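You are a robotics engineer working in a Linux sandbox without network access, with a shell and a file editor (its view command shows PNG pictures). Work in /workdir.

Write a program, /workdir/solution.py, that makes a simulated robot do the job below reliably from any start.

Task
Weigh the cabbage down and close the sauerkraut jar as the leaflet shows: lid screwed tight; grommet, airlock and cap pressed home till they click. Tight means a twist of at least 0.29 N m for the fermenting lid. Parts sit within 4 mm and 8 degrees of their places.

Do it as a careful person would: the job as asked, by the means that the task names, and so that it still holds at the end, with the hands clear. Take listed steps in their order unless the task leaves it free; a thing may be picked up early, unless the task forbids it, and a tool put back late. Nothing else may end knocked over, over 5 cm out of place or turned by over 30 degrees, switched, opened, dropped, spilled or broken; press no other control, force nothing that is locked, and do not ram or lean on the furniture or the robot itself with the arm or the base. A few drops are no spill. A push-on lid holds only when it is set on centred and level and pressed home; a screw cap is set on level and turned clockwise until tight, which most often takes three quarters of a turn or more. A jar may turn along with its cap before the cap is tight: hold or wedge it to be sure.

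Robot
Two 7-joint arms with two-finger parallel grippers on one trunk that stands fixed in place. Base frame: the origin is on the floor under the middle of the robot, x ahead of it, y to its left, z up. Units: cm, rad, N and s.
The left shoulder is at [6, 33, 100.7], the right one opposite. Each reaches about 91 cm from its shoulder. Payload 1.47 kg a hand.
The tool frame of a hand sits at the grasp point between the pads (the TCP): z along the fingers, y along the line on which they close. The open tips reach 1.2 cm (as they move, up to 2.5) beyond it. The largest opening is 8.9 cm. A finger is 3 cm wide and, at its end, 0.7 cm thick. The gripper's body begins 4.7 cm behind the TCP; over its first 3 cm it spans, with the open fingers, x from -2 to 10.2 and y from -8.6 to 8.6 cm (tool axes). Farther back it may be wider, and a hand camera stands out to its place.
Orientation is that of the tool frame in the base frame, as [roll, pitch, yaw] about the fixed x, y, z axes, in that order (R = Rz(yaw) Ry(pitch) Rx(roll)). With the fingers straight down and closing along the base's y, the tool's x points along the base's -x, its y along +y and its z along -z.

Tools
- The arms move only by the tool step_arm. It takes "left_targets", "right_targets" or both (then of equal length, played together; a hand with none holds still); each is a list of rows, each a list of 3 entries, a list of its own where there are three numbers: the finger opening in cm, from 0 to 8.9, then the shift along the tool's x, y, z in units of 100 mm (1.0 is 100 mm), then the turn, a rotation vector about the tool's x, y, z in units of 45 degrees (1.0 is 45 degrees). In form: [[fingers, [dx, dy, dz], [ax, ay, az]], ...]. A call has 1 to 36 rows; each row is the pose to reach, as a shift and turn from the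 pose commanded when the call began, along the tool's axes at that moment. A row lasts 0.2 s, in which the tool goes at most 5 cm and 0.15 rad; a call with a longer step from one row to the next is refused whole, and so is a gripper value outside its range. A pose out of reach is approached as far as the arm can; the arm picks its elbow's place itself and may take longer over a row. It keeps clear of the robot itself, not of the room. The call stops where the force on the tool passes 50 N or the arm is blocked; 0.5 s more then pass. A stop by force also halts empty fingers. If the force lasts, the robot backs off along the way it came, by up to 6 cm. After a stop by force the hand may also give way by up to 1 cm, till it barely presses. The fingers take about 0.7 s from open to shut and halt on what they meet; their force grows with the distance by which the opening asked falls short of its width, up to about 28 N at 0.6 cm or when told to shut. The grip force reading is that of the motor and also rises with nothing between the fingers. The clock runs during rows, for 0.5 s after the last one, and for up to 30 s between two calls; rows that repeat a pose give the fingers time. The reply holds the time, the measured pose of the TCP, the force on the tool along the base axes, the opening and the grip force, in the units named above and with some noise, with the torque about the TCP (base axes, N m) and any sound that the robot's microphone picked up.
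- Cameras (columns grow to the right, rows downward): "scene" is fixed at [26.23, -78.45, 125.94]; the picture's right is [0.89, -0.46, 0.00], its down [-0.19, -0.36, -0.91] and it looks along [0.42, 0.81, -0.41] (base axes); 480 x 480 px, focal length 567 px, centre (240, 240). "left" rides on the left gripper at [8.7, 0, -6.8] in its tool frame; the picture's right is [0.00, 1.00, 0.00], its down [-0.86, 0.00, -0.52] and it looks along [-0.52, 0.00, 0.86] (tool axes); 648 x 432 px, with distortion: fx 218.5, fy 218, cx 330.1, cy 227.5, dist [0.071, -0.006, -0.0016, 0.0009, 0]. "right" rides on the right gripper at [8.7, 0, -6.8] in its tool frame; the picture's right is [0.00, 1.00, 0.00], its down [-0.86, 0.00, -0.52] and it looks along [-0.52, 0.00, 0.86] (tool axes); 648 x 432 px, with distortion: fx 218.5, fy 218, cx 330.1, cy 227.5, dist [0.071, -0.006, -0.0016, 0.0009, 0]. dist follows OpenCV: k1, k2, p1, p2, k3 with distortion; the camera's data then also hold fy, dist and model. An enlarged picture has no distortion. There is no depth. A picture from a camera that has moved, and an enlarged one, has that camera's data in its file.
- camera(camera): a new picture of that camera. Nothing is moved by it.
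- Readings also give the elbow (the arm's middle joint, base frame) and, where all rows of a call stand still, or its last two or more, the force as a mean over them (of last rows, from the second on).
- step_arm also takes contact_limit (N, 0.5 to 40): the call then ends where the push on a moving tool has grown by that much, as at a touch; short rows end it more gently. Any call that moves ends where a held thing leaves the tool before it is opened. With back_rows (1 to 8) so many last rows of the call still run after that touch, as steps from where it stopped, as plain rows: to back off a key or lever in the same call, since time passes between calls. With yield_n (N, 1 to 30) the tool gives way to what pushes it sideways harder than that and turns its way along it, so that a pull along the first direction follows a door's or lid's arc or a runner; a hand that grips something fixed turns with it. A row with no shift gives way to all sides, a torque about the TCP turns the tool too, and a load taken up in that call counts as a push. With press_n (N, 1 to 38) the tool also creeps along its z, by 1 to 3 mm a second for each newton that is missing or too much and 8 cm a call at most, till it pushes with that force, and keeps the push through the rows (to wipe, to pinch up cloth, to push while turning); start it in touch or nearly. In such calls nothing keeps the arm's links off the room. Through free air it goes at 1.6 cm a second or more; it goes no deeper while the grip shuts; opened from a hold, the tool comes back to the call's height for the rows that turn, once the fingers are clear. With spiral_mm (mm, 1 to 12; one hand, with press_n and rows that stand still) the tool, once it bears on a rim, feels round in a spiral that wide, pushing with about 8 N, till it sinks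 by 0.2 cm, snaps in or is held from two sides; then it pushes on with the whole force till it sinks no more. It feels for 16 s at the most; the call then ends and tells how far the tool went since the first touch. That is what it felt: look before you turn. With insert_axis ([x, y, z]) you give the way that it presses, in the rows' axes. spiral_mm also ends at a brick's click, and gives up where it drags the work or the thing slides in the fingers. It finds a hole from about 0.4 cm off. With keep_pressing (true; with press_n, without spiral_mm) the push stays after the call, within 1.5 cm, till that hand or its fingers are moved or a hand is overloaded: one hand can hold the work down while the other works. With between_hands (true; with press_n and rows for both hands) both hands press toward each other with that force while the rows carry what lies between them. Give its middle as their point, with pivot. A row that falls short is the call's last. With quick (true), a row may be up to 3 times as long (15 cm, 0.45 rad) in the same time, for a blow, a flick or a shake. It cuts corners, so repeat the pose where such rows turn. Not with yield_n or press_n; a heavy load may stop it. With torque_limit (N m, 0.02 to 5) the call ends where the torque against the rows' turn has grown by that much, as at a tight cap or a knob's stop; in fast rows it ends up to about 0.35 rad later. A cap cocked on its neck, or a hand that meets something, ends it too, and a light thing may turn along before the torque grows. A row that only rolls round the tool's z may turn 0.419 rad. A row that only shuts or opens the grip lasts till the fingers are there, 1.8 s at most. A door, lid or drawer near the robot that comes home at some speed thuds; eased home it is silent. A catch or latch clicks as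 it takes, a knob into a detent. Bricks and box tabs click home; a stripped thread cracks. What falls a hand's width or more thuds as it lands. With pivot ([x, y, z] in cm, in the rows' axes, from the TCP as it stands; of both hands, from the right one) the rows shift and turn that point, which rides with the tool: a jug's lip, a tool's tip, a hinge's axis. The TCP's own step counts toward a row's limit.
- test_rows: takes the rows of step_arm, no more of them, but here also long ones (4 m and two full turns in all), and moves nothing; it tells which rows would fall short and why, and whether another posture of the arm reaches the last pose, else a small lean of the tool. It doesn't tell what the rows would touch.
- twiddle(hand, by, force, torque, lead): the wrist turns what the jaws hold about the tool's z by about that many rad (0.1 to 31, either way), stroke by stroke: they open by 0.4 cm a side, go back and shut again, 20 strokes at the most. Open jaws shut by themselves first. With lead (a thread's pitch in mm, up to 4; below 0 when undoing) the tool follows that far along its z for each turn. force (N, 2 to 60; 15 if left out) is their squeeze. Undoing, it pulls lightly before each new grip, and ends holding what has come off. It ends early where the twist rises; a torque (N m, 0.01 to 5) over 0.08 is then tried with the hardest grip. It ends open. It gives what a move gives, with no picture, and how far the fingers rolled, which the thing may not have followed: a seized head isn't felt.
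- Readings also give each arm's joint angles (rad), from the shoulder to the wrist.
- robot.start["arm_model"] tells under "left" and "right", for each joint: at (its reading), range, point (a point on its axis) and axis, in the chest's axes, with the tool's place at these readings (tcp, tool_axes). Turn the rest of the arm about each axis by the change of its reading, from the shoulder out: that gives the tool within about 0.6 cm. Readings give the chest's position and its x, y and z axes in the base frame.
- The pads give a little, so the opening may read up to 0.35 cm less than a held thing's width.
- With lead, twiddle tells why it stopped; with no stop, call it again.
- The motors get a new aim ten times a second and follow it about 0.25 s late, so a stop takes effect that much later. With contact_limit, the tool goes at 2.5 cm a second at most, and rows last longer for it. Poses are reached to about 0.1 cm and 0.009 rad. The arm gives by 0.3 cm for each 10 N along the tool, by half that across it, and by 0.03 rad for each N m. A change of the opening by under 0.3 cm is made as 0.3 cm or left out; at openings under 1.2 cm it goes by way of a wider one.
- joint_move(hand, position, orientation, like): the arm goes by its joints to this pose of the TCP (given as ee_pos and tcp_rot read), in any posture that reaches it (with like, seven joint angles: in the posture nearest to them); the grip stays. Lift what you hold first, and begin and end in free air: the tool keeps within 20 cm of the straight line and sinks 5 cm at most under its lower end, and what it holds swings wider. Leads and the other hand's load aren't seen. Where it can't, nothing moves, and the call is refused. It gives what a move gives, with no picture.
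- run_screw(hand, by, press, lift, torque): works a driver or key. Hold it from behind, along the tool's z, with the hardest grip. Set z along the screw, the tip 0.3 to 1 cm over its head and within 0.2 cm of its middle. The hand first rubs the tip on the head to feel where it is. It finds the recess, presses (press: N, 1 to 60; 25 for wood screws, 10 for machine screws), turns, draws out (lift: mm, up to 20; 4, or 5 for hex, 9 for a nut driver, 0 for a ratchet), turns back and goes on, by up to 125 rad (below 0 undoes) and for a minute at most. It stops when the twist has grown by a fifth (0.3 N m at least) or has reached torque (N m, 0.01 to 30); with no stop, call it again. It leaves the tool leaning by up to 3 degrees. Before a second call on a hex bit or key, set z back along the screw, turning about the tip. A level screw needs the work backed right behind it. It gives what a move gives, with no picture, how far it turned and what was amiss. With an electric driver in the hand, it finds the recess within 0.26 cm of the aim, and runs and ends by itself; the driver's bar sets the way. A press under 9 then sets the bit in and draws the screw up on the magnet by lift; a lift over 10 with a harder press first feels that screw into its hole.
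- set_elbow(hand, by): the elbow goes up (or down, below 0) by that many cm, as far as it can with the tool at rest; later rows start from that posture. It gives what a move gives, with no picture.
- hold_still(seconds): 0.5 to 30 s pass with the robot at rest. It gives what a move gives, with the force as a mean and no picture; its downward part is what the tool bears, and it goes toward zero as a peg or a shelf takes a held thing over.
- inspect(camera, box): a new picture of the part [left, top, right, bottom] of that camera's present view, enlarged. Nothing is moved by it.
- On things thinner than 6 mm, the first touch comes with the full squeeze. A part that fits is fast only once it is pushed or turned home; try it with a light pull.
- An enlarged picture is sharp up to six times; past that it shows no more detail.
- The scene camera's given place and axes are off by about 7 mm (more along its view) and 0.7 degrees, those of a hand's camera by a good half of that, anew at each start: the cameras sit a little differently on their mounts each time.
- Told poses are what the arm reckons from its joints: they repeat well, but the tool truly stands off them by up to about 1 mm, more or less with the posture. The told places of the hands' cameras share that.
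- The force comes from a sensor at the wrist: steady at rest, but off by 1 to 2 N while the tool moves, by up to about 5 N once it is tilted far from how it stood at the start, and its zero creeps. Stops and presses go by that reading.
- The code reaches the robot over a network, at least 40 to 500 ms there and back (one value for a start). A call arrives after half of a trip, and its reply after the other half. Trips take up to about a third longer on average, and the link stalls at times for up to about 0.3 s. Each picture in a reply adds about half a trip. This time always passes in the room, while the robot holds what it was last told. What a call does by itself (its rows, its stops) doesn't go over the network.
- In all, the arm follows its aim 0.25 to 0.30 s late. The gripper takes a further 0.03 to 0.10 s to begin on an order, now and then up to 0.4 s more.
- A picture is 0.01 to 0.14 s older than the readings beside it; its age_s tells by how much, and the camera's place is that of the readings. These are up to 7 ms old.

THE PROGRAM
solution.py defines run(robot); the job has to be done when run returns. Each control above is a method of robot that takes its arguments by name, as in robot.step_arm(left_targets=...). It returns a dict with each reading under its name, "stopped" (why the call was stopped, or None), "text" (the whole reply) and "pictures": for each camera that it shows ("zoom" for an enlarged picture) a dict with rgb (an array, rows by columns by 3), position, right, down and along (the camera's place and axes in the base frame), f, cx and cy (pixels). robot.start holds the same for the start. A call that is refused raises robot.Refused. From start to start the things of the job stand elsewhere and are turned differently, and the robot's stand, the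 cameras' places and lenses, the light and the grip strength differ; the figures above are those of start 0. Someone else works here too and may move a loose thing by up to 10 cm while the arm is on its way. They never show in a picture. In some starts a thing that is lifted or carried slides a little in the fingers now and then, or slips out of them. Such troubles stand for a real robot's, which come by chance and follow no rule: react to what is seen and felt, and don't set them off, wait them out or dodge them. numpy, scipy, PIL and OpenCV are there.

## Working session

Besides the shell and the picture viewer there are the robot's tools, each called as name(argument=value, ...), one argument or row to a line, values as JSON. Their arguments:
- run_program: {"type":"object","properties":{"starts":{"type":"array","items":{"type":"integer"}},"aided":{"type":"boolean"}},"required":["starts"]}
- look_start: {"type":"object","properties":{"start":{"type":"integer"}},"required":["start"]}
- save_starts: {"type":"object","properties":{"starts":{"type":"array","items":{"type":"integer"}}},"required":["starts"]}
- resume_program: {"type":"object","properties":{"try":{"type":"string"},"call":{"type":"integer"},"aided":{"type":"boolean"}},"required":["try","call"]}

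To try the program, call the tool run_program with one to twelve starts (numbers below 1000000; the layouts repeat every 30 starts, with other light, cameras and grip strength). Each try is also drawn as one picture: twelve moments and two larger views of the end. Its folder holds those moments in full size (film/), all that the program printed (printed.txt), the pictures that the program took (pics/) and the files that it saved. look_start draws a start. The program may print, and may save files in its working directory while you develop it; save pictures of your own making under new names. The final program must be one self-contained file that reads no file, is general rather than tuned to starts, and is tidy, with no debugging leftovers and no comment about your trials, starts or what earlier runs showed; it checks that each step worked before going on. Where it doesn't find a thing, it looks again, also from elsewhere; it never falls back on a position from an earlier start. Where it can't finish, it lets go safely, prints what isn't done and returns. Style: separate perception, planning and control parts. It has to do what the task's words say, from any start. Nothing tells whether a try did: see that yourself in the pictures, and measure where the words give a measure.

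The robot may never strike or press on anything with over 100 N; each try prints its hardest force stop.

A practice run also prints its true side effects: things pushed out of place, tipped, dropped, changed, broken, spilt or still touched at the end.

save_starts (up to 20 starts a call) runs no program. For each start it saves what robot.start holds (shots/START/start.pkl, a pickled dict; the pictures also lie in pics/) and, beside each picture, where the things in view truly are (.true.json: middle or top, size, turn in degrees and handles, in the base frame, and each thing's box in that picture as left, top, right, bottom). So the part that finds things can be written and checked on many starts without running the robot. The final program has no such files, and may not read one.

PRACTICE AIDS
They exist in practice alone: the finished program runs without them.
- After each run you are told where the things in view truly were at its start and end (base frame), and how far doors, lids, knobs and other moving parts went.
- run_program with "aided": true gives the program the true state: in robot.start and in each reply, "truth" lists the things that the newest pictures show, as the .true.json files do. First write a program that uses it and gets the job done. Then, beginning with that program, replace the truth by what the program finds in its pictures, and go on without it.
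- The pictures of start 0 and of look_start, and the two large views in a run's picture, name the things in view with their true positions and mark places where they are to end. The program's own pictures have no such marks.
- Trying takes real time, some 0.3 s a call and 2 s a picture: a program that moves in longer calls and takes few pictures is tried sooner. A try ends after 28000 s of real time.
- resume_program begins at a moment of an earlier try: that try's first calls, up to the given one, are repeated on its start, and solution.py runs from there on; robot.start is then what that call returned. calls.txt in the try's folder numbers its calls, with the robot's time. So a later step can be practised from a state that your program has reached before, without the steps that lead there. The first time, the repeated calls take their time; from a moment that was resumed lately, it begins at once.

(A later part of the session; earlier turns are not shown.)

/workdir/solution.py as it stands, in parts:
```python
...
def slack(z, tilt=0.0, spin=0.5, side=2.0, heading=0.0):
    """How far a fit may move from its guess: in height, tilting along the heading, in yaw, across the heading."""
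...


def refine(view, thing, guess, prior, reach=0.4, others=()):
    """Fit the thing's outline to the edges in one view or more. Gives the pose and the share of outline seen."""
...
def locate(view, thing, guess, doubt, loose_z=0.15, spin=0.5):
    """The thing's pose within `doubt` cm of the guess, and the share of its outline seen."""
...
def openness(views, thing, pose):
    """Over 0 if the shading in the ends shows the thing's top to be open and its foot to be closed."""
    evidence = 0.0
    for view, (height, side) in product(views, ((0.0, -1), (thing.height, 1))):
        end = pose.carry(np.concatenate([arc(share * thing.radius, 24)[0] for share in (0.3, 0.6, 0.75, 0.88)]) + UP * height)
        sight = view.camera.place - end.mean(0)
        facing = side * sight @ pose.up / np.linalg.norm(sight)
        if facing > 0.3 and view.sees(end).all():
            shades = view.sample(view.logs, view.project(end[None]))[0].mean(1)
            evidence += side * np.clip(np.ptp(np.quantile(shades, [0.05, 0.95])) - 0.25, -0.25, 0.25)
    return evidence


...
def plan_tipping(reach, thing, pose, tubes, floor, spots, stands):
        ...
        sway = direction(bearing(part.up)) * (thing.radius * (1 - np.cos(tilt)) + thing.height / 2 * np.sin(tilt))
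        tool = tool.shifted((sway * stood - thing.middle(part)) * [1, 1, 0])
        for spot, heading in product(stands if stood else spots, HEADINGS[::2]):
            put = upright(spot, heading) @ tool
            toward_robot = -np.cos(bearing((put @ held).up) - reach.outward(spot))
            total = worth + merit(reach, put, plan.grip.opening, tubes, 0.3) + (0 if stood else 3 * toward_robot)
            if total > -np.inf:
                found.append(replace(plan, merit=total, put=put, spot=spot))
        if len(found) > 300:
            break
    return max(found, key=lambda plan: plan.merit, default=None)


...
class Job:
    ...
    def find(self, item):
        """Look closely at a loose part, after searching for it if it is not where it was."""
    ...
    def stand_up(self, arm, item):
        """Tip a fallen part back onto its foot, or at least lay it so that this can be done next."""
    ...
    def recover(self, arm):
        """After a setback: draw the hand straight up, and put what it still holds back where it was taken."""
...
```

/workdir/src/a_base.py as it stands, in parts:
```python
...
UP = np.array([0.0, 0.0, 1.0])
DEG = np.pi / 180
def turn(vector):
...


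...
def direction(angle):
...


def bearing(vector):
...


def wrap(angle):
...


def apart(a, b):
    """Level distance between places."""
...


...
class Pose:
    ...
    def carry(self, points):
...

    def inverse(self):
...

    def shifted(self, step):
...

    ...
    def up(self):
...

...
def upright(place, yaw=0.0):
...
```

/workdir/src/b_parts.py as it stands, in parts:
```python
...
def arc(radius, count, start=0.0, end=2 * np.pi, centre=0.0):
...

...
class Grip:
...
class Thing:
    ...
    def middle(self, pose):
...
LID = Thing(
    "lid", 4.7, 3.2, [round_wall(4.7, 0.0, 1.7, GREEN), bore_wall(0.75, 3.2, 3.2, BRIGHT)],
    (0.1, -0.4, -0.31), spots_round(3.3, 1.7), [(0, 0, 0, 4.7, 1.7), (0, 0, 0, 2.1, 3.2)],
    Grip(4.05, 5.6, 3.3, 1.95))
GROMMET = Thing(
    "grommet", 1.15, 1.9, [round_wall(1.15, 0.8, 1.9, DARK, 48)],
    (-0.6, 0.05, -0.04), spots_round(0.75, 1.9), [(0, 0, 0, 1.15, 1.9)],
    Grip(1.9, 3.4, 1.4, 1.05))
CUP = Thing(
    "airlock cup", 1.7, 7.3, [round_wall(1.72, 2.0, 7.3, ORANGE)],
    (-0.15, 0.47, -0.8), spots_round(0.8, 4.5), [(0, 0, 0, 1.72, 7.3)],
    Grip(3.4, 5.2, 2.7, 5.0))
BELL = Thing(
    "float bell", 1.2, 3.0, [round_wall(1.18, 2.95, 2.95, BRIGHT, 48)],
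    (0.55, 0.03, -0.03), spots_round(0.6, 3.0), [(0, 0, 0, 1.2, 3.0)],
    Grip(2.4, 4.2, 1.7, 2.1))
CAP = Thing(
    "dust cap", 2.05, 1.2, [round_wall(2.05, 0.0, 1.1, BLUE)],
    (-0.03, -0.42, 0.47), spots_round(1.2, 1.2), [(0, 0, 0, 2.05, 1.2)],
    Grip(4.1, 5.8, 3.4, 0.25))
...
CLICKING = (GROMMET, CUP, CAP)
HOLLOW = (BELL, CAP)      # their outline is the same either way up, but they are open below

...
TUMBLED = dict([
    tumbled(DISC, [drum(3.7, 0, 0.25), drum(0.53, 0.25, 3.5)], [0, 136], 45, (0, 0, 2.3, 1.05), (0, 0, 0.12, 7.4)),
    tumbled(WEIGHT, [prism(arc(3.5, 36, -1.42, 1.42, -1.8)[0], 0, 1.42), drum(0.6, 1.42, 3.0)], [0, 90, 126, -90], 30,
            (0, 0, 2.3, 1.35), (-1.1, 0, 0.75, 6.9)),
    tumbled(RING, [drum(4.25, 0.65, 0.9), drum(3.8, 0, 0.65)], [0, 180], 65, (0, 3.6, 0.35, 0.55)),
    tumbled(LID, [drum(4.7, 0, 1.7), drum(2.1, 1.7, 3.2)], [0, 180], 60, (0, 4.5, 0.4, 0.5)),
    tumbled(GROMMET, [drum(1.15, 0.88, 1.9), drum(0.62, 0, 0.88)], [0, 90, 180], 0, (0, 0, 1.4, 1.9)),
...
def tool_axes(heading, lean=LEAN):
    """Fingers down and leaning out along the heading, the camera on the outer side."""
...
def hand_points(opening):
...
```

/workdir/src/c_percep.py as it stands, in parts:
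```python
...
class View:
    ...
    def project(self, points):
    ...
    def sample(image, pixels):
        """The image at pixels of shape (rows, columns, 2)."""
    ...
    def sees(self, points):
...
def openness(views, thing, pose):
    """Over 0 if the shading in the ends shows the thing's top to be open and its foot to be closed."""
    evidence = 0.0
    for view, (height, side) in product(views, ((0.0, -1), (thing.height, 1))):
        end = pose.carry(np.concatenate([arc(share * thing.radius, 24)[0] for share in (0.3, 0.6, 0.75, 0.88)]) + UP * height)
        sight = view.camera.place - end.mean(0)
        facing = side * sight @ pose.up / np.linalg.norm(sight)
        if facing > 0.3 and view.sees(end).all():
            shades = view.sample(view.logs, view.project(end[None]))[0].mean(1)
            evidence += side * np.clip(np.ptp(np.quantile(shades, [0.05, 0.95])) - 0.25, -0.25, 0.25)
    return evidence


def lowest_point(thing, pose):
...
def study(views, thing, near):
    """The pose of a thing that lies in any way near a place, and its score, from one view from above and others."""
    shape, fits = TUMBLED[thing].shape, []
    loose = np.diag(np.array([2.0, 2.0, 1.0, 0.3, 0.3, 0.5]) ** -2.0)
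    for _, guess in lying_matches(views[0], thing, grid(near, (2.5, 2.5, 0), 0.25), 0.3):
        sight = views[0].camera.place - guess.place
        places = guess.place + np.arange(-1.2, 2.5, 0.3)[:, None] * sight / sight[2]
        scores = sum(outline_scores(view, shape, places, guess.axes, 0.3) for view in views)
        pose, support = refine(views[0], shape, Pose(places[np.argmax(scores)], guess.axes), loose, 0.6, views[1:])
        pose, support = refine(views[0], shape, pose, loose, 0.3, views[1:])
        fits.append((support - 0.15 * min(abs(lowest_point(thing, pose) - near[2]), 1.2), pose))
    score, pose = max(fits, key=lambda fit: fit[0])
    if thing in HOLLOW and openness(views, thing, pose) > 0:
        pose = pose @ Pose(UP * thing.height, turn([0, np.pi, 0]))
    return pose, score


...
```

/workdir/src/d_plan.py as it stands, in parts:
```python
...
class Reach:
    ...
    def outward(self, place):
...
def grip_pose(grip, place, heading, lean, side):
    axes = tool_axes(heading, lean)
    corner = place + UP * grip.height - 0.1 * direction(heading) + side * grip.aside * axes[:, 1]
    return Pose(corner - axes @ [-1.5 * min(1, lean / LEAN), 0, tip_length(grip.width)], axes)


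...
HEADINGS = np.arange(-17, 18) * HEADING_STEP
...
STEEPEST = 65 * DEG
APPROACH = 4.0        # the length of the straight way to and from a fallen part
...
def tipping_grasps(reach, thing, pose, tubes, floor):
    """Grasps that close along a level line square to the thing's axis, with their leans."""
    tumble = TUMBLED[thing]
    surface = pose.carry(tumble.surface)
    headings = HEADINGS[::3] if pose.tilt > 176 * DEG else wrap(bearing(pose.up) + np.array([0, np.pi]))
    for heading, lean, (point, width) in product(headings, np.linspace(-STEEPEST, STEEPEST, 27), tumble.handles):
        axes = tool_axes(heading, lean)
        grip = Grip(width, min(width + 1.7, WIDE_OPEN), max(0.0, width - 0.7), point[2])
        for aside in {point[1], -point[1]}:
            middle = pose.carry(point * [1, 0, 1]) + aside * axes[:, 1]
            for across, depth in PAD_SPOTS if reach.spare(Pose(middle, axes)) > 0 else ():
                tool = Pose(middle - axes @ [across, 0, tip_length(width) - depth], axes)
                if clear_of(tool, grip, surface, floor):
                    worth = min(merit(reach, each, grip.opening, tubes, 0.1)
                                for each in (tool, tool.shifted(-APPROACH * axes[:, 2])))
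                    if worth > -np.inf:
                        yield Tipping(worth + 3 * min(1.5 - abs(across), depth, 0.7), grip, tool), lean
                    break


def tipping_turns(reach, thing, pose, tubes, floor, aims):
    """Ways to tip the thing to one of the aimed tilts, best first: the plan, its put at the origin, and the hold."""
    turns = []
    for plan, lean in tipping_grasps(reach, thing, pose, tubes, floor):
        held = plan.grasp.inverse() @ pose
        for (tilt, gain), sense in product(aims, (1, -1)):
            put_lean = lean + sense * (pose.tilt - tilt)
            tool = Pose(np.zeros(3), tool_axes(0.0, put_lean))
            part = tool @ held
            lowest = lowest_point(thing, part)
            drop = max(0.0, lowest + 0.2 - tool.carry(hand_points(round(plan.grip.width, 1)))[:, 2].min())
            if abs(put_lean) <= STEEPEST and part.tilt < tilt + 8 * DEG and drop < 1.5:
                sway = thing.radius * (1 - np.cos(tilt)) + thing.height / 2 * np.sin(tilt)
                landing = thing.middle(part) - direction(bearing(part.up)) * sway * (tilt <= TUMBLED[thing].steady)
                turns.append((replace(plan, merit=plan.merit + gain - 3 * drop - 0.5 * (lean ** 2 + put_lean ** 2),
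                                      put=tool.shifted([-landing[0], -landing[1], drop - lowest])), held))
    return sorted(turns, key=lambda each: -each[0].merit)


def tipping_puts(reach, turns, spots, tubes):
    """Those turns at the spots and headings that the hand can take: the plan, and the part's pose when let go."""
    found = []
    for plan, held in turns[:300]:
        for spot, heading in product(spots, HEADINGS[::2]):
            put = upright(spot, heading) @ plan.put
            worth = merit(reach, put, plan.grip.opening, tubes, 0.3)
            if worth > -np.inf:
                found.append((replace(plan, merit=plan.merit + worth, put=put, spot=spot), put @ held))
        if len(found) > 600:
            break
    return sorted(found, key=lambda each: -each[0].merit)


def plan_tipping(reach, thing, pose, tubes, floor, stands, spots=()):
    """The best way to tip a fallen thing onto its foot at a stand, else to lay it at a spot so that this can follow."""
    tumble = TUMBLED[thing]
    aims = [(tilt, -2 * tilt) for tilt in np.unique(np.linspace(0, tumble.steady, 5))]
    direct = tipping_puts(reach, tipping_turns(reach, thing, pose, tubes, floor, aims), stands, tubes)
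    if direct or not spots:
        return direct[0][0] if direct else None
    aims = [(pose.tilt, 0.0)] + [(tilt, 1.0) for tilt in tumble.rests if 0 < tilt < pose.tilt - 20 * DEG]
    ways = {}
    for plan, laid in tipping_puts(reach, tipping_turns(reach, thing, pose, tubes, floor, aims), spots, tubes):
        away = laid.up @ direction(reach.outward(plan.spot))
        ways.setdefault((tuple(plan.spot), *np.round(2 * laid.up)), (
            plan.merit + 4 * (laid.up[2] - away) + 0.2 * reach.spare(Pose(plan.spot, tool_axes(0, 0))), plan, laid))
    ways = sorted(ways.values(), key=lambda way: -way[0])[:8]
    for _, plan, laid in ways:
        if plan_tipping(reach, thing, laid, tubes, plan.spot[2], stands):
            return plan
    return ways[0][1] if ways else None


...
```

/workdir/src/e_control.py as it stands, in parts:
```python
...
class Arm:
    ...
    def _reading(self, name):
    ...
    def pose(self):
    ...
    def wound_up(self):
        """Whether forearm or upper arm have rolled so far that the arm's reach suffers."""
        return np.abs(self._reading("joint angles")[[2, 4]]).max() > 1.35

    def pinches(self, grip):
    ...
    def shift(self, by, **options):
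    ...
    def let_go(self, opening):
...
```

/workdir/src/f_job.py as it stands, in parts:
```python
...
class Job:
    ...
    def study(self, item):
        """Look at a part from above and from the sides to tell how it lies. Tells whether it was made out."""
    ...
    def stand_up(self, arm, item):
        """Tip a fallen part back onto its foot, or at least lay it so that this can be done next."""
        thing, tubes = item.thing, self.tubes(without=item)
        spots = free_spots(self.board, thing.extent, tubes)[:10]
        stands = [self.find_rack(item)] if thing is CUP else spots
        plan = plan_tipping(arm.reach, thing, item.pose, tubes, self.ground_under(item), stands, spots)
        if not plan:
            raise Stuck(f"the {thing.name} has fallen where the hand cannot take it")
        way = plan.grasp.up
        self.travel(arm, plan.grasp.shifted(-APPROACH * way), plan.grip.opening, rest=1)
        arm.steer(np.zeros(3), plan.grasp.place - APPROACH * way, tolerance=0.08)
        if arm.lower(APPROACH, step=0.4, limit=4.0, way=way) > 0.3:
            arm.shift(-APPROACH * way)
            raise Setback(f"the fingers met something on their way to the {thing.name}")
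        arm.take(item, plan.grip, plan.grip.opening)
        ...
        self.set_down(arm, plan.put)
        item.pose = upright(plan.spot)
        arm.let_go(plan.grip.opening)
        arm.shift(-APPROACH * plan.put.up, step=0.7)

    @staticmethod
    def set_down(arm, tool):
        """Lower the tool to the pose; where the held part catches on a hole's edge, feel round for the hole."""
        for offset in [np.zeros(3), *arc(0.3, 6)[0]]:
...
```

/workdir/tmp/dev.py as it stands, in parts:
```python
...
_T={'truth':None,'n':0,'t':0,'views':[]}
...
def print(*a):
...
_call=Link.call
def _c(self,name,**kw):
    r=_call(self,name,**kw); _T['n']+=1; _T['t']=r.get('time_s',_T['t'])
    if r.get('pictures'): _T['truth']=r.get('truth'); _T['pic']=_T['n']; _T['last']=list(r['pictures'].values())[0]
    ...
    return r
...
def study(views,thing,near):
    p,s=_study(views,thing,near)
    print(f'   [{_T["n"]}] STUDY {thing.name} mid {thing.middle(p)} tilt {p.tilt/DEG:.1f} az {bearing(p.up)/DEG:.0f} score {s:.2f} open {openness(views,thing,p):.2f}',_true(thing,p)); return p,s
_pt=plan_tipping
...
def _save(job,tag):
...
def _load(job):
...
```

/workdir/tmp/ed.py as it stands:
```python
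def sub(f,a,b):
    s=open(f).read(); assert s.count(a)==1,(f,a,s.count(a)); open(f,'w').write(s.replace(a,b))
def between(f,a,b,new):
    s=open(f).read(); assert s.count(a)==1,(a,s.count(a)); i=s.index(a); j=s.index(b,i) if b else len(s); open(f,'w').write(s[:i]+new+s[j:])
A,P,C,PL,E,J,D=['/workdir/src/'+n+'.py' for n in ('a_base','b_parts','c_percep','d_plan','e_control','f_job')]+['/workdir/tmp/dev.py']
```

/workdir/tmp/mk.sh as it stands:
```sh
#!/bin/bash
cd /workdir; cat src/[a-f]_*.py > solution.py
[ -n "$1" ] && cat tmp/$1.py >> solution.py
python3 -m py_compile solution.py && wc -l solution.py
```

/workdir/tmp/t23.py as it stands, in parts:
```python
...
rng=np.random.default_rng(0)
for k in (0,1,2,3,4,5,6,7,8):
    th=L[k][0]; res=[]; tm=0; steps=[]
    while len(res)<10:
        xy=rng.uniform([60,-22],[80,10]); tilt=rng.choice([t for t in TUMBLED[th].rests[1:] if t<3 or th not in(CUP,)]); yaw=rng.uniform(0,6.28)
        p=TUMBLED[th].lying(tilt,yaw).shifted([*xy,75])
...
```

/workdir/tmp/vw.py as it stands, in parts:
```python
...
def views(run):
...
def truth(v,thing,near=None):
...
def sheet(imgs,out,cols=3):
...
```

```bash
cd /workdir && python3 - <<'EOF'
exec(open('/workdir/tmp/ed.py').read())
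between(PL,'    """Grasps that close along a level line square','        axes = tool_axes(heading, lean)\n        grip = Grip(width','''    """Grasps that close along a level line, across the thing's axis or on its two ends, with their leans."""
    tumble = TUMBLED[thing]
    surface, along = pose.carry(tumble.surface), bearing(pose.up) + np.array([0, np.pi])
    holds = list(product(HEADINGS[::3] if pose.tilt > 176 * DEG else wrap(along), tumble.handles))
    if abs(pose.up[2]) < 0.15:
        holds += product(wrap(along + np.pi / 2), [(UP * thing.height / 2, thing.height)])
    for (heading, (point, width)), lean in product(holds, np.linspace(-STEEPEST, STEEPEST, 27)):
''')
between(PL,'def tipping_turns(','def tipping_puts','''def tipping_turns(thing, pose, grasps, tilt):
    """Ways to tip the thing to that tilt, best first: the plan with its put at the origin, and the hold."""
    turns = []
    for (plan, lean), sense in product(grasps, (1, -1) if tilt < pose.tilt else (1,)):
        held, put_lean = plan.grasp.inverse() @ pose, lean + sense * (pose.tilt - tilt)
        tool = Pose(np.zeros(3), tool_axes(0.0, put_lean))
        part = tool @ held
        lowest = lowest_point(thing, part)
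        drop = max(0.0, lowest + 0.2 - tool.carry(hand_points(round(plan.grip.width, 1)))[:, 2].min())
        if abs(put_lean) <= STEEPEST and part.tilt < tilt + 8 * DEG and drop < 1.5:
            sway = thing.radius * (1 - np.cos(tilt)) + thing.height / 2 * np.sin(tilt)
            landing = thing.middle(part) - direction(bearing(part.up)) * sway * (tilt <= TUMBLED[thing].steady)
            turns.append((replace(plan, merit=plan.merit - 2 * tilt - 3 * drop - 0.5 * (lean ** 2 + put_lean ** 2),
                                  put=tool.shifted([-landing[0], -landing[1], drop - lowest])), held))
    return sorted(turns, key=lambda each: -each[0].merit)


''')
between(PL,'    tumble = TUMBLED[thing]\n    aims = [(tilt, -2','    for _, plan, laid in ways:','''    tumble, grasps = TUMBLED[thing], list(tipping_grasps(reach, thing, pose, tubes, floor))

    def puts(tilts, places):
        return [put for tilt in tilts for put in tipping_puts(reach, tipping_turns(thing, pose, grasps, tilt), places, tubes)]

    direct = puts(np.unique(np.linspace(0, tumble.steady, 5)), stands)
    if direct or not spots:
        return max((plan for plan, _ in direct), key=lambda plan: plan.merit, default=None)
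    ways = {}
    for plan, laid in puts([pose.tilt] + [tilt for tilt in tumble.rests if 0 < tilt < pose.tilt - 20 * DEG], spots):
        promise = 4 * (laid.up[2] - laid.up @ direction(reach.outward(plan.spot))) - 0.2 * apart(plan.spot, reach.shoulder)
        ways.setdefault((*plan.spot, *np.round(2 * laid.up)), (plan.merit + promise, plan, laid))
    ways = sorted(ways.values(), key=lambda way: -way[0])[:8]
''')
sub(PL,"if len(found) > 600:","if len(found) > 300:")
sub('/workdir/tmp/t23.py',"rng.choice([t for t in TUMBLED[th].rests[1:] if t<3 or th not in(CUP,)])","rng.choice([t for t in TUMBLED[th].rests[1:] if t<3 or th not in(CUP,)]+[np.pi/2]*2*(th in(BELL,GROMMET)))")
sub('/workdir/tmp/t23.py',"(0,1,2,3,4,5,6,7,8)","(0,1,2,5,6,7,8)")
EOF
python3 tmp/t23.py
```

```text
    [79.62 -0.06] tilt 136 az -126  NONE
press disc 9 /10 steps [3, 2, 1, 3, 2, 1, 1, 3, 0, 3] max cpu 4.3
    [70.   -8.39] tilt -90 az 178  NONE
    [76.04  7.55] tilt -90 az 14  NONE
half weight 8 /10 steps [1, 2, 1, 0, 1, 1, 1, 1, 0, 2] max cpu 1.8
half weight 10 /10 steps [1, 2, 2, 2, 1, 2, 2, 1, 2, 1] max cpu 2.9
grommet 10 /10 steps [1, 2, 2, 2, 2, 2, 1, 1, 2, 1] max cpu 1.4
    [78.25  2.51] tilt 90 az -31  NONE
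airlock cup 9 /10 steps [1, 1, 1, 2, 2, 1, 0, 2, 1, 1] max cpu 0.9
float bell 10 /10 steps [1, 2, 2, 2, 1, 1, 1, 2, 1, 2] max cpu 0.8
dust cap 10 /10 steps [2, 1, 1, 2, 2, 2, 1, 1, 2, 1] max cpu 1.4
```

```bash
cd /workdir && ls runs/042_start18/ck*; cat > tmp/x_up.py <<'EOF'

def _up(s,item):
    for _ in range(5):
        try:
            s.find(item)
            if not item.fallen: _print(item.thing.name,'stands',_T['n']); return
            s.stand_up(s.right,item)
        except Setback as e: _print('setback',e); s.recover(s.right)
        except Stuck as e: _print('stuck',e); return
def _do(s):
    _load(s)
    L=(s.lid,s.bell,s.cup,s.grommet)
    for it in L: it.fallen=True
    s.cap.pose=None; s.cap.fallen=True
    for it in L: _up(s,it)
    _save(s,'tidy')
Job.do=_do
EOF
cp runs/042_start18/ck_*_mess.pkl tmp/resume.pkl; tmp/mk.sh dev; cat tmp/x_up.py >> solution.py; tail -4 runs/042_start18/calls.txt
```

```text
runs/042_start18/ck_164_mess.pkl
2036 solution.py
189 424.4 s step_arm
190 424.6 s inspect
191 428.3 s step_arm
192 428.6 s camera
```

resume_program(
  try="042_start18",
  call=190,
  aided=true,
)

```text
start 18: the program ran to its end; ended at 884 s after 216 calls; force stops 0; side effects: w airlock cap on the floor; picture: runs/043_start18/film.png
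truly, at the start (base frame, cm): press disc middle [62.5, 3.5, 76.7], turned -90.0 degrees; half weight middle [62.5, 12.4, 76.5], turned -90.0 degrees; half weight middle [73.0, 12.4, 76.5], turned -90.0 degrees; sealing ring middle [62.5, -7.6, 75.4], turned -90.0 degrees; float bell middle [60.0, -29.0, 76.5], turned -90.0 degrees; fermenting lid middle [62.5, -19.8, 76.6], turned -90.0 degrees; rubber grommet middle [74.0, -25.0, 77.4], turned -90.0 degrees; airlock cup middle [74.0, -30.8, 78.9], turned -90.0 degrees; dust cap middle [66.5, -31.2, 75.6], turned -90.0 degrees
truly, at the end (base frame, cm): 
lid stands 38
float bell stands 75
airlock cup stands 136
setback the hand did not get where it was sent
setback the grommet slipped out of the fingers
grommet stands 208
The jar is closed.
```

```bash
cd /workdir && d=$(ls -d runs/043*); grep -v CONTACT $d/log.txt | tr -s ' ' | cut -c1-190 | head -70
```

```text
 [10] STUDY lid mid [ 59.85 -27.47 76.48] tilt 179.2 az 17 score 0.93 open -1.00 err [ 0.05 0.13 -0.12] Ttilt 180
 TIP lid 179->62 w 0.5 h 10 lean 65 -> h 70 lean -54 spot [ 64.29 -27.85 74.92] drop 1.06 merit 1.4 cpu 2.4
 [13] take w 0.56 f 26.4 q [ 0.41 0.8 -0.23 2.49 -0. -1.26 0.18]
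 [18] lower left -0.02 foot [ 63.46 -30.1 79.87]
 UNWIND from [-0.77 0.38 0.54 2.27 -1.42 0.07 1.17]
 [30] unwind [-0.08 -0.31 -0. 2.22 -0.01 0.69 0.01]
 [36] STUDY lid mid [ 63.08 -37.59 76.99] tilt 0.3 az -113 score 0.88 open 1.00 
 [38] measure lid [ 63.06 -37.59 75.35] s 0.69 d [-0.02 -0. -0.05] tilt 0.0 
 [48] STUDY float bell mid [ 69.27 -11.54 76.11] tilt 89.5 az -96 score 0.73 open -0.23 
 TIP float bell 89->0 w 2.4 h 84 lean 55 -> h 70 lean -34 spot [ 64.29 -25.85 74.92] drop 0.69 merit 4.7 cpu 0.3
 [53] take w 2.42 f 27.2 q [-0.79 1.57 1.3 1.55 -0.62 0.7 -1.26]
 [58] lower left 0.03 foot [ 64.37 -25.8 75.45]
 UNWIND from [-0.2 0.41 0.35 2.22 -1.65 0.02 1.4 ]
 [69] unwind [ 0.3 -0.32 0.01 2.23 0.01 0.68 -0. ]
 [73] STUDY float bell mid [ 64.46 -25.62 76.34] tilt 0.4 az -87 score 0.72 open -0.97 
 [75] measure at bell [ 64.45 -25.63 75.1 ] s 1.00 d [-0.01 -0.01 0.26] tilt 0.0 
 [85] STUDY airlock cup mid [76.44 6.14 76.67] tilt 89.5 az 26 score 0.93 open -0.18 
 [87] find_rack rack [ 74. -30.72 77.21] s 1.00 d [-0.21 0.04 -0.01] tilt 0.0 
 TIP airlock cup 89->0 w 3.4 h -110 lean -25 -> h -10 lean 64 spot [ 74. -30.72 75.22] drop 0.00 merit 6.3 cpu 0.4
 TIP airlock cup 89->89 w 3.4 h 26 lean 40 -> h -110 lean 40 spot [ 62.29 -18.85 74.92] drop 0.00 merit 4.1 cpu 0.7
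 [90] take w 3.43 f 27.7 q [ 0.51 1.12 -0.01 1.15 -0.13 0.17 0.17]
 [96] lower left 0.12 foot [ 63.54 -15.38 76.54]
 [109] STUDY airlock cup mid [ 62.3 -18.85 76.61] tilt 90.4 az -109 score 0.90 open 0.12 
 [111] find_rack rack [ 74.02 -30.69 77.21] s 1.00 d [ 0.02 0.02 -0. ] tilt 0.0 
 TIP airlock cup 90->0 w 3.4 h -109 lean -30 -> h 10 lean 60 spot [ 74.02 -30.69 75.22] drop 0.00 merit 6.0 cpu 0.3
 [114] take w 3.39 f 27.0 q [ 0.28 0.53 -0.19 1.97 1.03 0.66 1.2 ]
 [122] lower left 0.29 foot [ 73.98 -30.69 75.35]
 [134] STUDY airlock cup mid [ 73.93 -30.69 78.91] tilt 0.6 az -146 score 0.85 open 0.89 
 [136] measure ock cup [ 73.9 -30.73 75.15] s 1.00 d [-0.06 -0.06 -0.1 ] tilt 0.0 
 [146] STUDY grommet mid [67.53 1.37 75.96] tilt 90.6 az -117 score 0.73 open 0.50 
 TIP grommet 91->0 w 1.9 h 63 lean 65 -> h 70 lean -26 spot [ 62.29 -18.85 74.92] drop 0.51 merit 4.0 cpu 0.2
 [149] take w 1.47 f 9.9 q [ 0.27 1.18 -0.16 1.41 -1.17 -0.96 0.63]
 [151] ['right hand out of reach, approached as far as the arm can: row 10 (row 10: the arm is stretched; short by 1.2 cm and 0.122 rad)'] z 80.72
 UNWIND from [ 0.41 1.35 -0.81 0.49 -2.01 -1.29 1.98]
 [155] unwind [ 0.19 0.18 -0.69 2.59 -1.43 -1.12 1.19]
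 UNWIND from [ 0.45 1.09 -0.61 0.89 -2.21 -1.17 1.83]
 [162] unwind [ 0.22 0.18 -0.72 2.6 -1.42 -1.14 1.18]
 [163] ['the right wrist leant on something, up to 20 N', 'stopped in row 16 (right hand): the arm was blocked'] z 95.25
 UNWIND from [ 0.36 1.29 -0.13 1.25 -0.59 -1.54 0.55]
 [167] unwind [-1.68 0.48 2.33 2.2 -0.58 0.79 0.41]
 [172] lower left 0.35 foot [67.98 2.21 76.12]
 [184] STUDY grommet mid [67.51 1.39 75.95] tilt 90.7 az -117 score 0.85 open 0.50 
 TIP grommet 91->0 w 1.9 h 63 lean 65 -> h 70 lean -26 spot [ 62.29 -18.85 74.92] drop 0.51 merit 4.0 cpu 0.2
 [187] take w 1.44 f 10.7 q [-0.56 1.5 1.03 1.74 -1.03 -0.12 -0.54]
 [191] ['stopped in row 7 (right hand): the held thing left the tool'] z 80.73
 UNWIND from [ 0. 0.48 0.34 2.15 -1.5 0.04 1.27]
 [202] unwind [ 0.48 -0.31 0.01 2.23 0. 0.69 -0. ]
 [206] STUDY grommet mid [ 64.13 -14.15 75.86] tilt 0.1 az 112 score 0.79 open 1.00 
 [208] measure grommet [ 64.11 -14.13 74.85] s 0.85 d [-0.02 0.02 -0.05] tilt 0.0 
The jar is closed.
cpu 16 s
```

```bash
cd /workdir && sed -n 338,360p runs/043_start18/calls.txt | cut -c1-150 | tr '\n' ';'; python3 - <<'EOF'
exec(open('/workdir/tmp/vw.py').read())
V=views('043_start18')
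ns=[n for n,v in V.items() if 14<n<45 or n>200]; print(ns)
def sq(v):
    return cv2.resize(np.array(Image.open(v['file']).convert('RGB')),(420,280),interpolation=cv2.INTER_AREA)
sheet([sq(V[n]) for n in ns[:3]+ns[-3:]],'tmp/o.png',3)
print([ (n,len(v['truth'] or [])) for n,v in V.items()][:14])
EOF
```

```text
338 748.2 s step_arm;339 750.0 s step_arm;340 751.6 s step_arm;341 754.4 s step_arm;342 757.9 s step_arm;343 759.2 s step_arm;344 760.5 s step_arm;345 763.5 s step_arm;346 766.9 s step_arm;347 770.2 s step_arm;348 772.0 s step_arm;349 775.2 s step_arm;350 776.5 s step_arm;351 777.8 s step_arm;352 780.9 s step_arm;353 784.9 s step_arm;354 788.1 s step_arm;355 789.4 s step_arm;356 790.6 s step_arm;357 794.9 s step_arm;358 798.9 s step_arm;359 800.1 s step_arm;360 803.8 s step_arm;[24, 26, 28, 32, 34, 36, 38, 40, 42, 44, 204, 206, 208, 210]
[(2, 11), (4, 11), (6, 11), (8, 11), (10, 11), (24, 0), (26, 0), (28, 0), (32, 0), (34, 0), (36, 0), (38, 0), (40, 0), (42, 0)]
```

View /workdir/tmp/o.png

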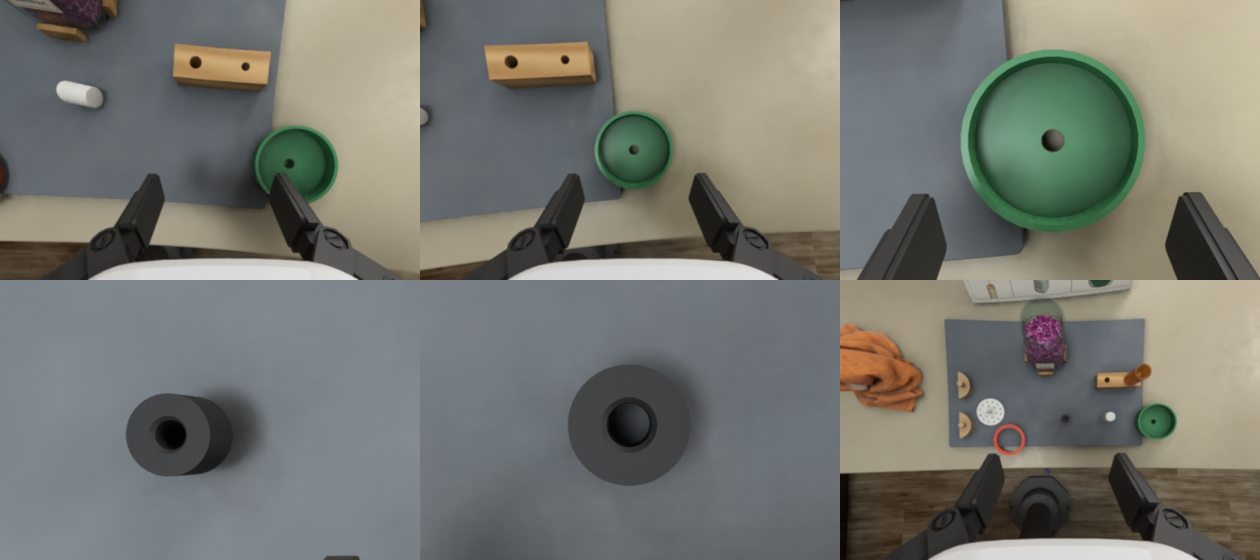

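```bash
cd /workdir && grep -n -v 'step_arm\|camera\|inspect' runs/043_start18/calls.txt | tail -12; sed -n '/\[149\]/,/\[172\]/p' runs/043_start18/log.txt | cut -c1-220 | head -20
```

```text
2:2 7.3 s joint_move
114:114 263.3 s joint_move
134:134 307.9 s joint_move
159:159 360.8 s joint_move
184:184 414.1 s joint_move
220:220 494.3 s joint_move
259:259 577.8 s joint_move
392:392 870.2 s joint_move
   [149] take w 1.47 f 9.9 q [ 0.27  1.18 -0.16  1.41 -1.17 -0.96  0.63]
      [151] ['right hand out of reach, approached as far as the arm can: row 10 (row 10: the arm is stretched; short by 1.2 cm and 0.122 rad)'] z 80.72
   UNWIND from [ 0.41  1.35 -0.81  0.49 -2.01 -1.29  1.98]
   [155] unwind [ 0.19  0.18 -0.69  2.59 -1.43 -1.12  1.19]
   UNWIND from [ 0.45  1.09 -0.61  0.89 -2.21 -1.17  1.83]
   [162] unwind [ 0.22  0.18 -0.72  2.6  -1.42 -1.14  1.18]
      [163] ['the right wrist leant on something, up to 20 N', 'stopped in row 16 (right hand): the arm was blocked'] z 95.25
   UNWIND from [ 0.36  1.29 -0.13  1.25 -0.59 -1.54  0.55]
   [167] unwind [-1.68  0.48  2.33  2.2  -0.58  0.79  0.41]
      [170] ['stopped in row 14 (right hand): CONTACT'] z 77.82
   [172] lower left 0.35 foot [67.98  2.21 76.12]
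```

```bash
cd /workdir
python3 - <<'EOF'
exec(open('/workdir/tmp/ed.py').read())
sub(P,"HOLLOW = (BELL, CAP)      # their outline is the same either way up, but they are open below","# Shells that are open below but have the same outline either way up: their height, and radii on the plain closed face.\nSHELLS = {BELL: (3.0, (0.4, 0.7, 0.9, 1.05)), CAP: (1.2, (0.6, 1.2, 1.6, 1.85)), LID: (1.7, (3.7, 3.95, 4.2, 4.5))}")
sub(C,"""    evidence = 0.0
    for view, (height, side) in product(views, ((0.0, -1), (thing.height, 1))):
        end = pose.carry(np.concatenate([arc(share * thing.radius, 24)[0] for share in (0.3, 0.6, 0.75, 0.88)]) + UP * height)
""","""    evidence, (top, radii) = 0.0, SHELLS[thing]
    for view, (height, side) in product(views, ((0.0, -1), (top, 1))):
        end = pose.carry(np.concatenate([arc(radius, 24)[0] for radius in radii]) + UP * height)
""")
sub(C,"""        if facing > 0.3 and view.sees(end).all():
            shades = view.sample(view.logs, view.project(end[None]))[0].mean(1)
""","""        if 0.3 < facing < 0.95 and view.sees(end).mean() > 0.8:
            shades = view.sample(view.logs, view.project(end[view.sees(end)][None]))[0].mean(1)
""")
sub(C,"""    if thing in HOLLOW and openness(views, thing, pose) > 0:
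        pose = pose @ Pose(UP * thing.height, turn([0, np.pi, 0]))""","""    if thing in SHELLS and openness(views, thing, pose) > 0:
        pose = pose @ Pose(UP * SHELLS[thing][0], turn([0, np.pi, 0]))""")
sub(D,"open {openness(views,thing,p):.2f}","open {openness(views,thing,p) if thing in SHELLS else 0:.2f}")
sub(D,"    r=_call(self,name,**kw); _T['n']+=1","    try: r=_call(self,name,**kw)\n    except self.Refused as e: print('      REFUSED',name,str(e)[:300],self.readings['right_joint angles']); raise\n    _T['n']+=1")
sub(P,"[0, 180], 65, (0, 3.6","[0, 180], 55, (0, 3.6")
sub(P,"[0, 180], 60, (0, 4.5","[0, 180], 50, (0, 4.5")
sub(PL,"and drop < 1.5:","and drop < max(1.2, 0.8 * thing.radius):")
sub(E,'''        """Whether forearm or upper arm have rolled so far that the arm's reach suffers."""
        return np.abs(self._reading("joint angles")[[2, 4]]).max() > 1.35
''','''        """Whether forearm or upper arm have rolled, or the wrist is bent back, so far that the arm's reach suffers."""
        angles = self._reading("joint angles")
        return np.abs(angles[[2, 4]]).max() > 1.35 or angles[5] < -0.6
''')
sub(J,'''        item.pose = upright(plan.spot)
        arm.let_go(plan.grip.opening)
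        arm.shift(-APPROACH * plan.put.up, step=0.7)
''','''        item.pose = upright(plan.spot)
        if (arm.pose @ arm.held).tilt > 35 * DEG and thing.grip.width != plan.grip.width:
            arm.load, arm.order = None, plan.grip.opening      # a finger inside it must not hook it as it drops
            arm.shift(-2.5 * direction(bearing(plan.put.up)), step=1.3)
        arm.let_go(plan.grip.opening)
        arm.shift(-APPROACH * plan.put.up, step=0.7)
''')
EOF
cat > tmp/t24.py <<'EOF'
exec(open('/workdir/tmp/vw.py').read())
V=views('043_start18'); W=views('042_start18')
for th,S,ns,mid in ((LID,V,(4,6,8,10),(59.85,-27.5)),(LID,V,(28,32,34,36),(63,-37.6)),(BELL,V,(42,44,46,48),(69.3,-11.5)),(BELL,V,[n for n,v in V.items() if v['who']=='study' and 60<n<74],(64.4,-25.6))):
    vs=[view(S[n]) for n in ns]; q,s=study(vs,th,np.array([*mid,74.92]))
    print(th.name,th.middle(q),'tilt %.0f az %.0f'%(q.tilt/DEG,bearing(q.up)/DEG),round(s,2),[round(openness([v],th,q),2) for v in vs])
for run in ('040_start10','032_start12','032_start14','032_start15','030_start1'):
    V=views(run); o=[]
    for n,v in V.items():
        if v['who']=='sight':
            p=truth(v,LID)
            if p: o.append(round(openness([view(v)],LID,p),2))
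    print(run,'upright lid',o)
EOF
python3 tmp/t24.py
```

```text
lid [ 59.85 -27.47  76.48] tilt 179 az 16 0.93 [0.0, np.float64(-0.25), np.float64(-0.25), np.float64(-0.25)]
lid [ 63.08 -37.59  75.49] tilt 180 az 66 0.88 [0.0, np.float64(-0.25), np.float64(-0.25), np.float64(-0.25)]
float bell [ 69.28 -11.55  76.14] tilt 89 az -97 0.74 [0.0, np.float64(-0.25), 0.0, np.float64(0.03)]
float bell [ 64.46 -25.62  76.34] tilt 0 az -87 0.74 [0.0, np.float64(-0.24), np.float64(-0.25), np.float64(-0.24)]
040_start10 upright lid [0.0, np.float64(0.01), np.float64(0.25), np.float64(0.25), np.float64(0.25), 0.0]
032_start12 upright lid [0.0, np.float64(-0.11), np.float64(0.18), np.float64(0.25), np.float64(0.25), 0.0]
032_start14 upright lid [0.0, np.float64(-0.12), np.float64(0.14), np.float64(0.14), np.float64(0.19), 0.0]
032_start15 upright lid [0.0, np.float64(-0.15), np.float64(0.15), np.float64(0.25), np.float64(0.17), 0.0]
030_start1 upright lid [0.0, np.float64(0.19), np.float64(0.25), np.float64(0.23), np.float64(0.25), 0.0]
```

```bash
cd /workdir && python3 - <<'EOF'
exec(open('/workdir/tmp/ed.py').read())
sub(P,"(0.4, 0.7, 0.9, 1.05)","(0.4, 0.6, 0.8, 0.95)")
sub(P,"(0.6, 1.2, 1.6, 1.85)","(0.6, 1.2, 1.5, 1.75)")
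sub(P,"(3.7, 3.95, 4.2, 4.5)","(3.6, 3.85, 4.1, 4.35)")
sub(C,"[0.05, 0.95]","[0.08, 0.92]")
sub('/workdir/tmp/t24.py',"            if p: o.append(round(openness([view(v)],LID,p),2))","            if p: w=view(v); p=locate(w,LID,p,2.0,2.0)[0]; p=refine(w,LID,p,slack(2.0))[0]; o.append(float(round(openness([w],LID,p),2)))")
sub('/workdir/tmp/t24.py',"[round(openness([v],th,q),2) for v in vs]","[float(round(openness([v],th,q),2)) for v in vs]")
EOF
python3 tmp/t24.py; tmp/mk.sh dev; sed -i 's/L=(s.lid,s.bell,s.cup,s.grommet)/L=(s.grommet,s.lid,s.bell,s.cup)/; s/for it in L: _up(s,it)/for it in L[:2]: _up(s,it)/' tmp/x_up.py; cat tmp/x_up.py >> solution.py
```

```text
lid [ 59.85 -27.47  76.48] tilt 179 az 16 0.93 [0.0, -0.25, -0.25, -0.25]
lid [ 63.08 -37.59  75.49] tilt 180 az 66 0.88 [0.0, -0.25, -0.25, -0.25]
float bell [ 69.28 -11.55  76.14] tilt 89 az -97 0.74 [0.0, -0.25, 0.0, -0.08]
float bell [ 64.46 -25.62  76.34] tilt 0 az -87 0.74 [0.0, -0.24, -0.25, -0.25]
040_start10 upright lid [0.0, 0.01, 0.25, 0.12, 0.25, 0.0]
032_start12 upright lid [0.0, -0.17, 0.14, 0.06, 0.21, 0.0]
032_start14 upright lid [0.0, -0.16, 0.12, 0.09, 0.17, 0.0]
032_start15 upright lid [0.0, -0.15, 0.09, 0.06, 0.14, 0.0]
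030_start1 upright lid [0.0, -0.12, 0.15, 0.04, 0.21, 0.0]
2043 solution.py
```

resume_program(
  try="042_start18",
  call=190,
  aided=true,
)

```text
start 18: the program ran to its end; ended at 768 s after 167 calls; force stops 0; side effects: w airlock cap on the floor; picture: runs/044_start18/film.png
truly, at the start (base frame, cm): press disc middle [62.5, 3.5, 76.7], turned -90.0 degrees; half weight middle [62.5, 12.4, 76.5], turned -90.0 degrees; half weight middle [73.0, 12.4, 76.5], turned -90.0 degrees; sealing ring middle [62.5, -7.6, 75.4], turned -90.0 degrees; float bell middle [60.0, -29.0, 76.5], turned -90.0 degrees; fermenting lid middle [62.5, -19.8, 76.6], turned -90.0 degrees; rubber grommet middle [74.0, -25.0, 77.4], turned -90.0 degrees; airlock cup middle [74.0, -30.8, 78.9], turned -90.0 degrees; dust cap middle [66.5, -31.2, 75.6], turned -90.0 degrees
truly, at the end (base frame, cm): press disc middle [66.2, 6.3, 76.7], turned 138.0 degrees; half weight middle [62.5, 12.4, 76.5], turned -90.0 degrees; half weight middle [73.0, 12.4, 76.5], turned -90.0 degrees; sealing ring middle [58.4, 1.1, 75.4], turned -129.0 degrees; float bell middle [69.3, -11.7, 76.2], turned 173.0 degrees; fermenting lid middle [63.2, -20.6, 76.7], turned 83.0 degrees; rubber grommet middle [63.1, -16.6, 76.0], turned 24.0 degrees; airlock cup middle [76.5, 6.0, 76.7], turned -64.0 degrees; dust cap middle [26.5, -5.8, 2.1], turned 22.0 degrees; slate slab middle [73.5, -9.0, 75.7], turned -90.0 degrees; sauerkraut jar middle [81.6, -9.1, 81.3], turned -90.0 degrees
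grommet stands 49
setback the fingers missed the lid
setback the lid slipped out of the fingers
setback the lid slipped out of the fingers
The jar is closed.
```

```bash
cd /workdir && d=$(ls -d runs/044*); grep -v CONTACT $d/log.txt | tr -s ' ' | cut -c1-330 | head -60
```

```text
 [10] STUDY grommet mid [67.54 1.15 75.51] tilt 22.1 az 128 score 0.30 open 0.00 err [-0.06 -0.05 -0.59] Ttilt 90
 [22] STUDY grommet mid [67.52 1.36 75.9 ] tilt 91.2 az -118 score 0.57 open 0.00 err [-0.08 0.16 -0.2 ] Ttilt 90
 TIP grommet 91->0 w 1.9 h 62 lean 60 -> h 90 lean -31 spot [ 63.29 -16.85 74.92] drop 0.69 merit 3.5 cpu 0.2
 [27] take w 1.44 f 10.1 q [-0.5 1.37 0.96 1.75 -0.98 -0.11 -0.45]
 [32] lower left 0.11 foot [ 63.28 -16.87 75.46]
 UNWIND from [-0.16 0.47 0.47 2.19 -1.64 0.08 1.37]
 [43] unwind [ 0.45 -0.32 0.01 2.23 0.01 0.69 -0. ]
 [47] STUDY grommet mid [ 63.28 -16.66 75.81] tilt 1.8 az -64 score 0.77 open 0.00 err [-0.02 0.14 -0.09] Ttilt 0
 [49] measure grommet [ 63.32 -16.69 74.85] s 0.94 d [ 0.06 -0.05 -0. ] tilt 0.0 err [ 0.02 0.11 -0.1 ] Ttilt 0
 [59] STUDY lid mid [ 59.86 -27.46 76.49] tilt 179.6 az 146 score 0.86 open -0.75 err [ 0.06 0.14 -0.11] Ttilt 180
 TIP lid 180->50 w 0.5 h 10 lean 65 -> h -90 lean -65 spot [ 64.29 -27.85 74.92] drop 3.50 merit -5.3 cpu 2.1
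 UNWIND from [ 0.26 0.64 -0.06 2.56 0.02 -1.2 0.04]
 [67] unwind [ 0.15 -0.32 0.02 2.23 0.01 0.68 -0.01]
 [77] STUDY lid mid [ 60.91 -27.6 76.5 ] tilt 179.6 az 34 score 0.97 open -0.75 err [ 0.01 0.1 -0.1 ] Ttilt 180
 TIP lid 180->180 w 0.5 h 10 lean 0 -> h 10 lean 0 spot [ 64.29 -27.85 74.92] drop 0.00 merit 2.4 cpu 6.7
 [82] lower left 0.14 foot None
 [83] take w 0.59 f 26.6 q [ 0.09 0.5 0.1 1.9 -0.07 0.74 0.05]
 [90] lower left 0.30 foot [ 64.33 -27.83 78.25]
 [103] STUDY lid mid [ 63.56 -26.79 76.5 ] tilt 179.3 az 13 score 0.98 open -0.75 err [-0.04 0.11 -0.1 ] Ttilt 180
 TIP lid 179->51 w 0.5 h -20 lean 65 -> h -70 lean -64 spot [ 64.29 -27.85 74.92] drop 3.38 merit -5.0 cpu 1.9
 [106] take w 0.35 f 25.0 q [ 0.72 0.87 -0.39 2.36 0.66 -0.97 0.29]
 UNWIND from [ 0.75 0.77 -0.42 2.4 0.67 -0.93 0.24]
 [108] ['heard: thud', 'stopped in row 7 (right hand): the held thing left the tool'] z 99.62
 UNWIND from [ 1.1 0.13 -0.68 2.3 1.3 -0.66 -0.75]
 [111] unwind [ 0.04 -0.32 -0. 2.23 0. 0.68 0. ]
 [123] STUDY lid mid [ 62.08 -31.62 76.49] tilt 179.4 az 7 score 0.95 open -0.75 err [-0.02 0.08 -0.11] Ttilt 180
 TIP lid 179->51 w 0.5 h 10 lean 65 -> h -70 lean -64 spot [ 64.29 -27.85 74.92] drop 3.75 merit -6.6 cpu 1.9
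 [127] take w 0.56 f 26.9 q [-0.3 0.81 0.06 2.36 -0.41 -1.14 -0.05]
 UNWIND from [-0.31 0.7 0.07 2.41 -0.42 -1.09 -0.02]
 REFUSED joint_move it found no way there; nothing moved [-0.494, -0.222, 0.033, 2.452, -1.36, -0.588, 1.025]
 REFUSED joint_move it found no way there; nothing moved [-0.494, -0.22, 0.033, 2.452, -1.36, -0.588, 1.025]
 [132] unwind [ 1.04 -0.56 -0.91 2.19 -0.7 0.85 0.49]
 [137] lower left -0.02 foot [ 63.68 -26.34 82.1 ]
 UNWIND from [ 0.95 0.47 -0.65 2.18 1.36 0.16 -1.08]
 [149] unwind [ 0.2 -0.32 0. 2.23 -0.01 0.68 0.01]
 [155] STUDY lid mid [ 64.64 -20.4 76.62] tilt 175.9 az 97 score 0.95 open -0.75 err [-0.06 0.1 -0.08] Ttilt 176
 TIP lid 176->50 w 0.5 h -83 lean 65 -> h -70 lean -61 spot [ 64.29 -27.85 74.92] drop 3.05 merit -5.0 cpu 0.4
 [159] take w 0.56 f 26.5 q [ 1.39 1.61 -1.35 1.43 0.42 1.33 1.7 ]
 [161] ['stopped in row 1 (right hand): the held thing left the tool'] z 82.32
The jar is closed.
 UNWIND from [ 1.4 1.57 -1.38 1.45 0.39 1.34 1.67]
 [163] unwind [ 0.24 -0.32 -0. 2.23 0. 0.69 -0. ]
cpu 21 s
```

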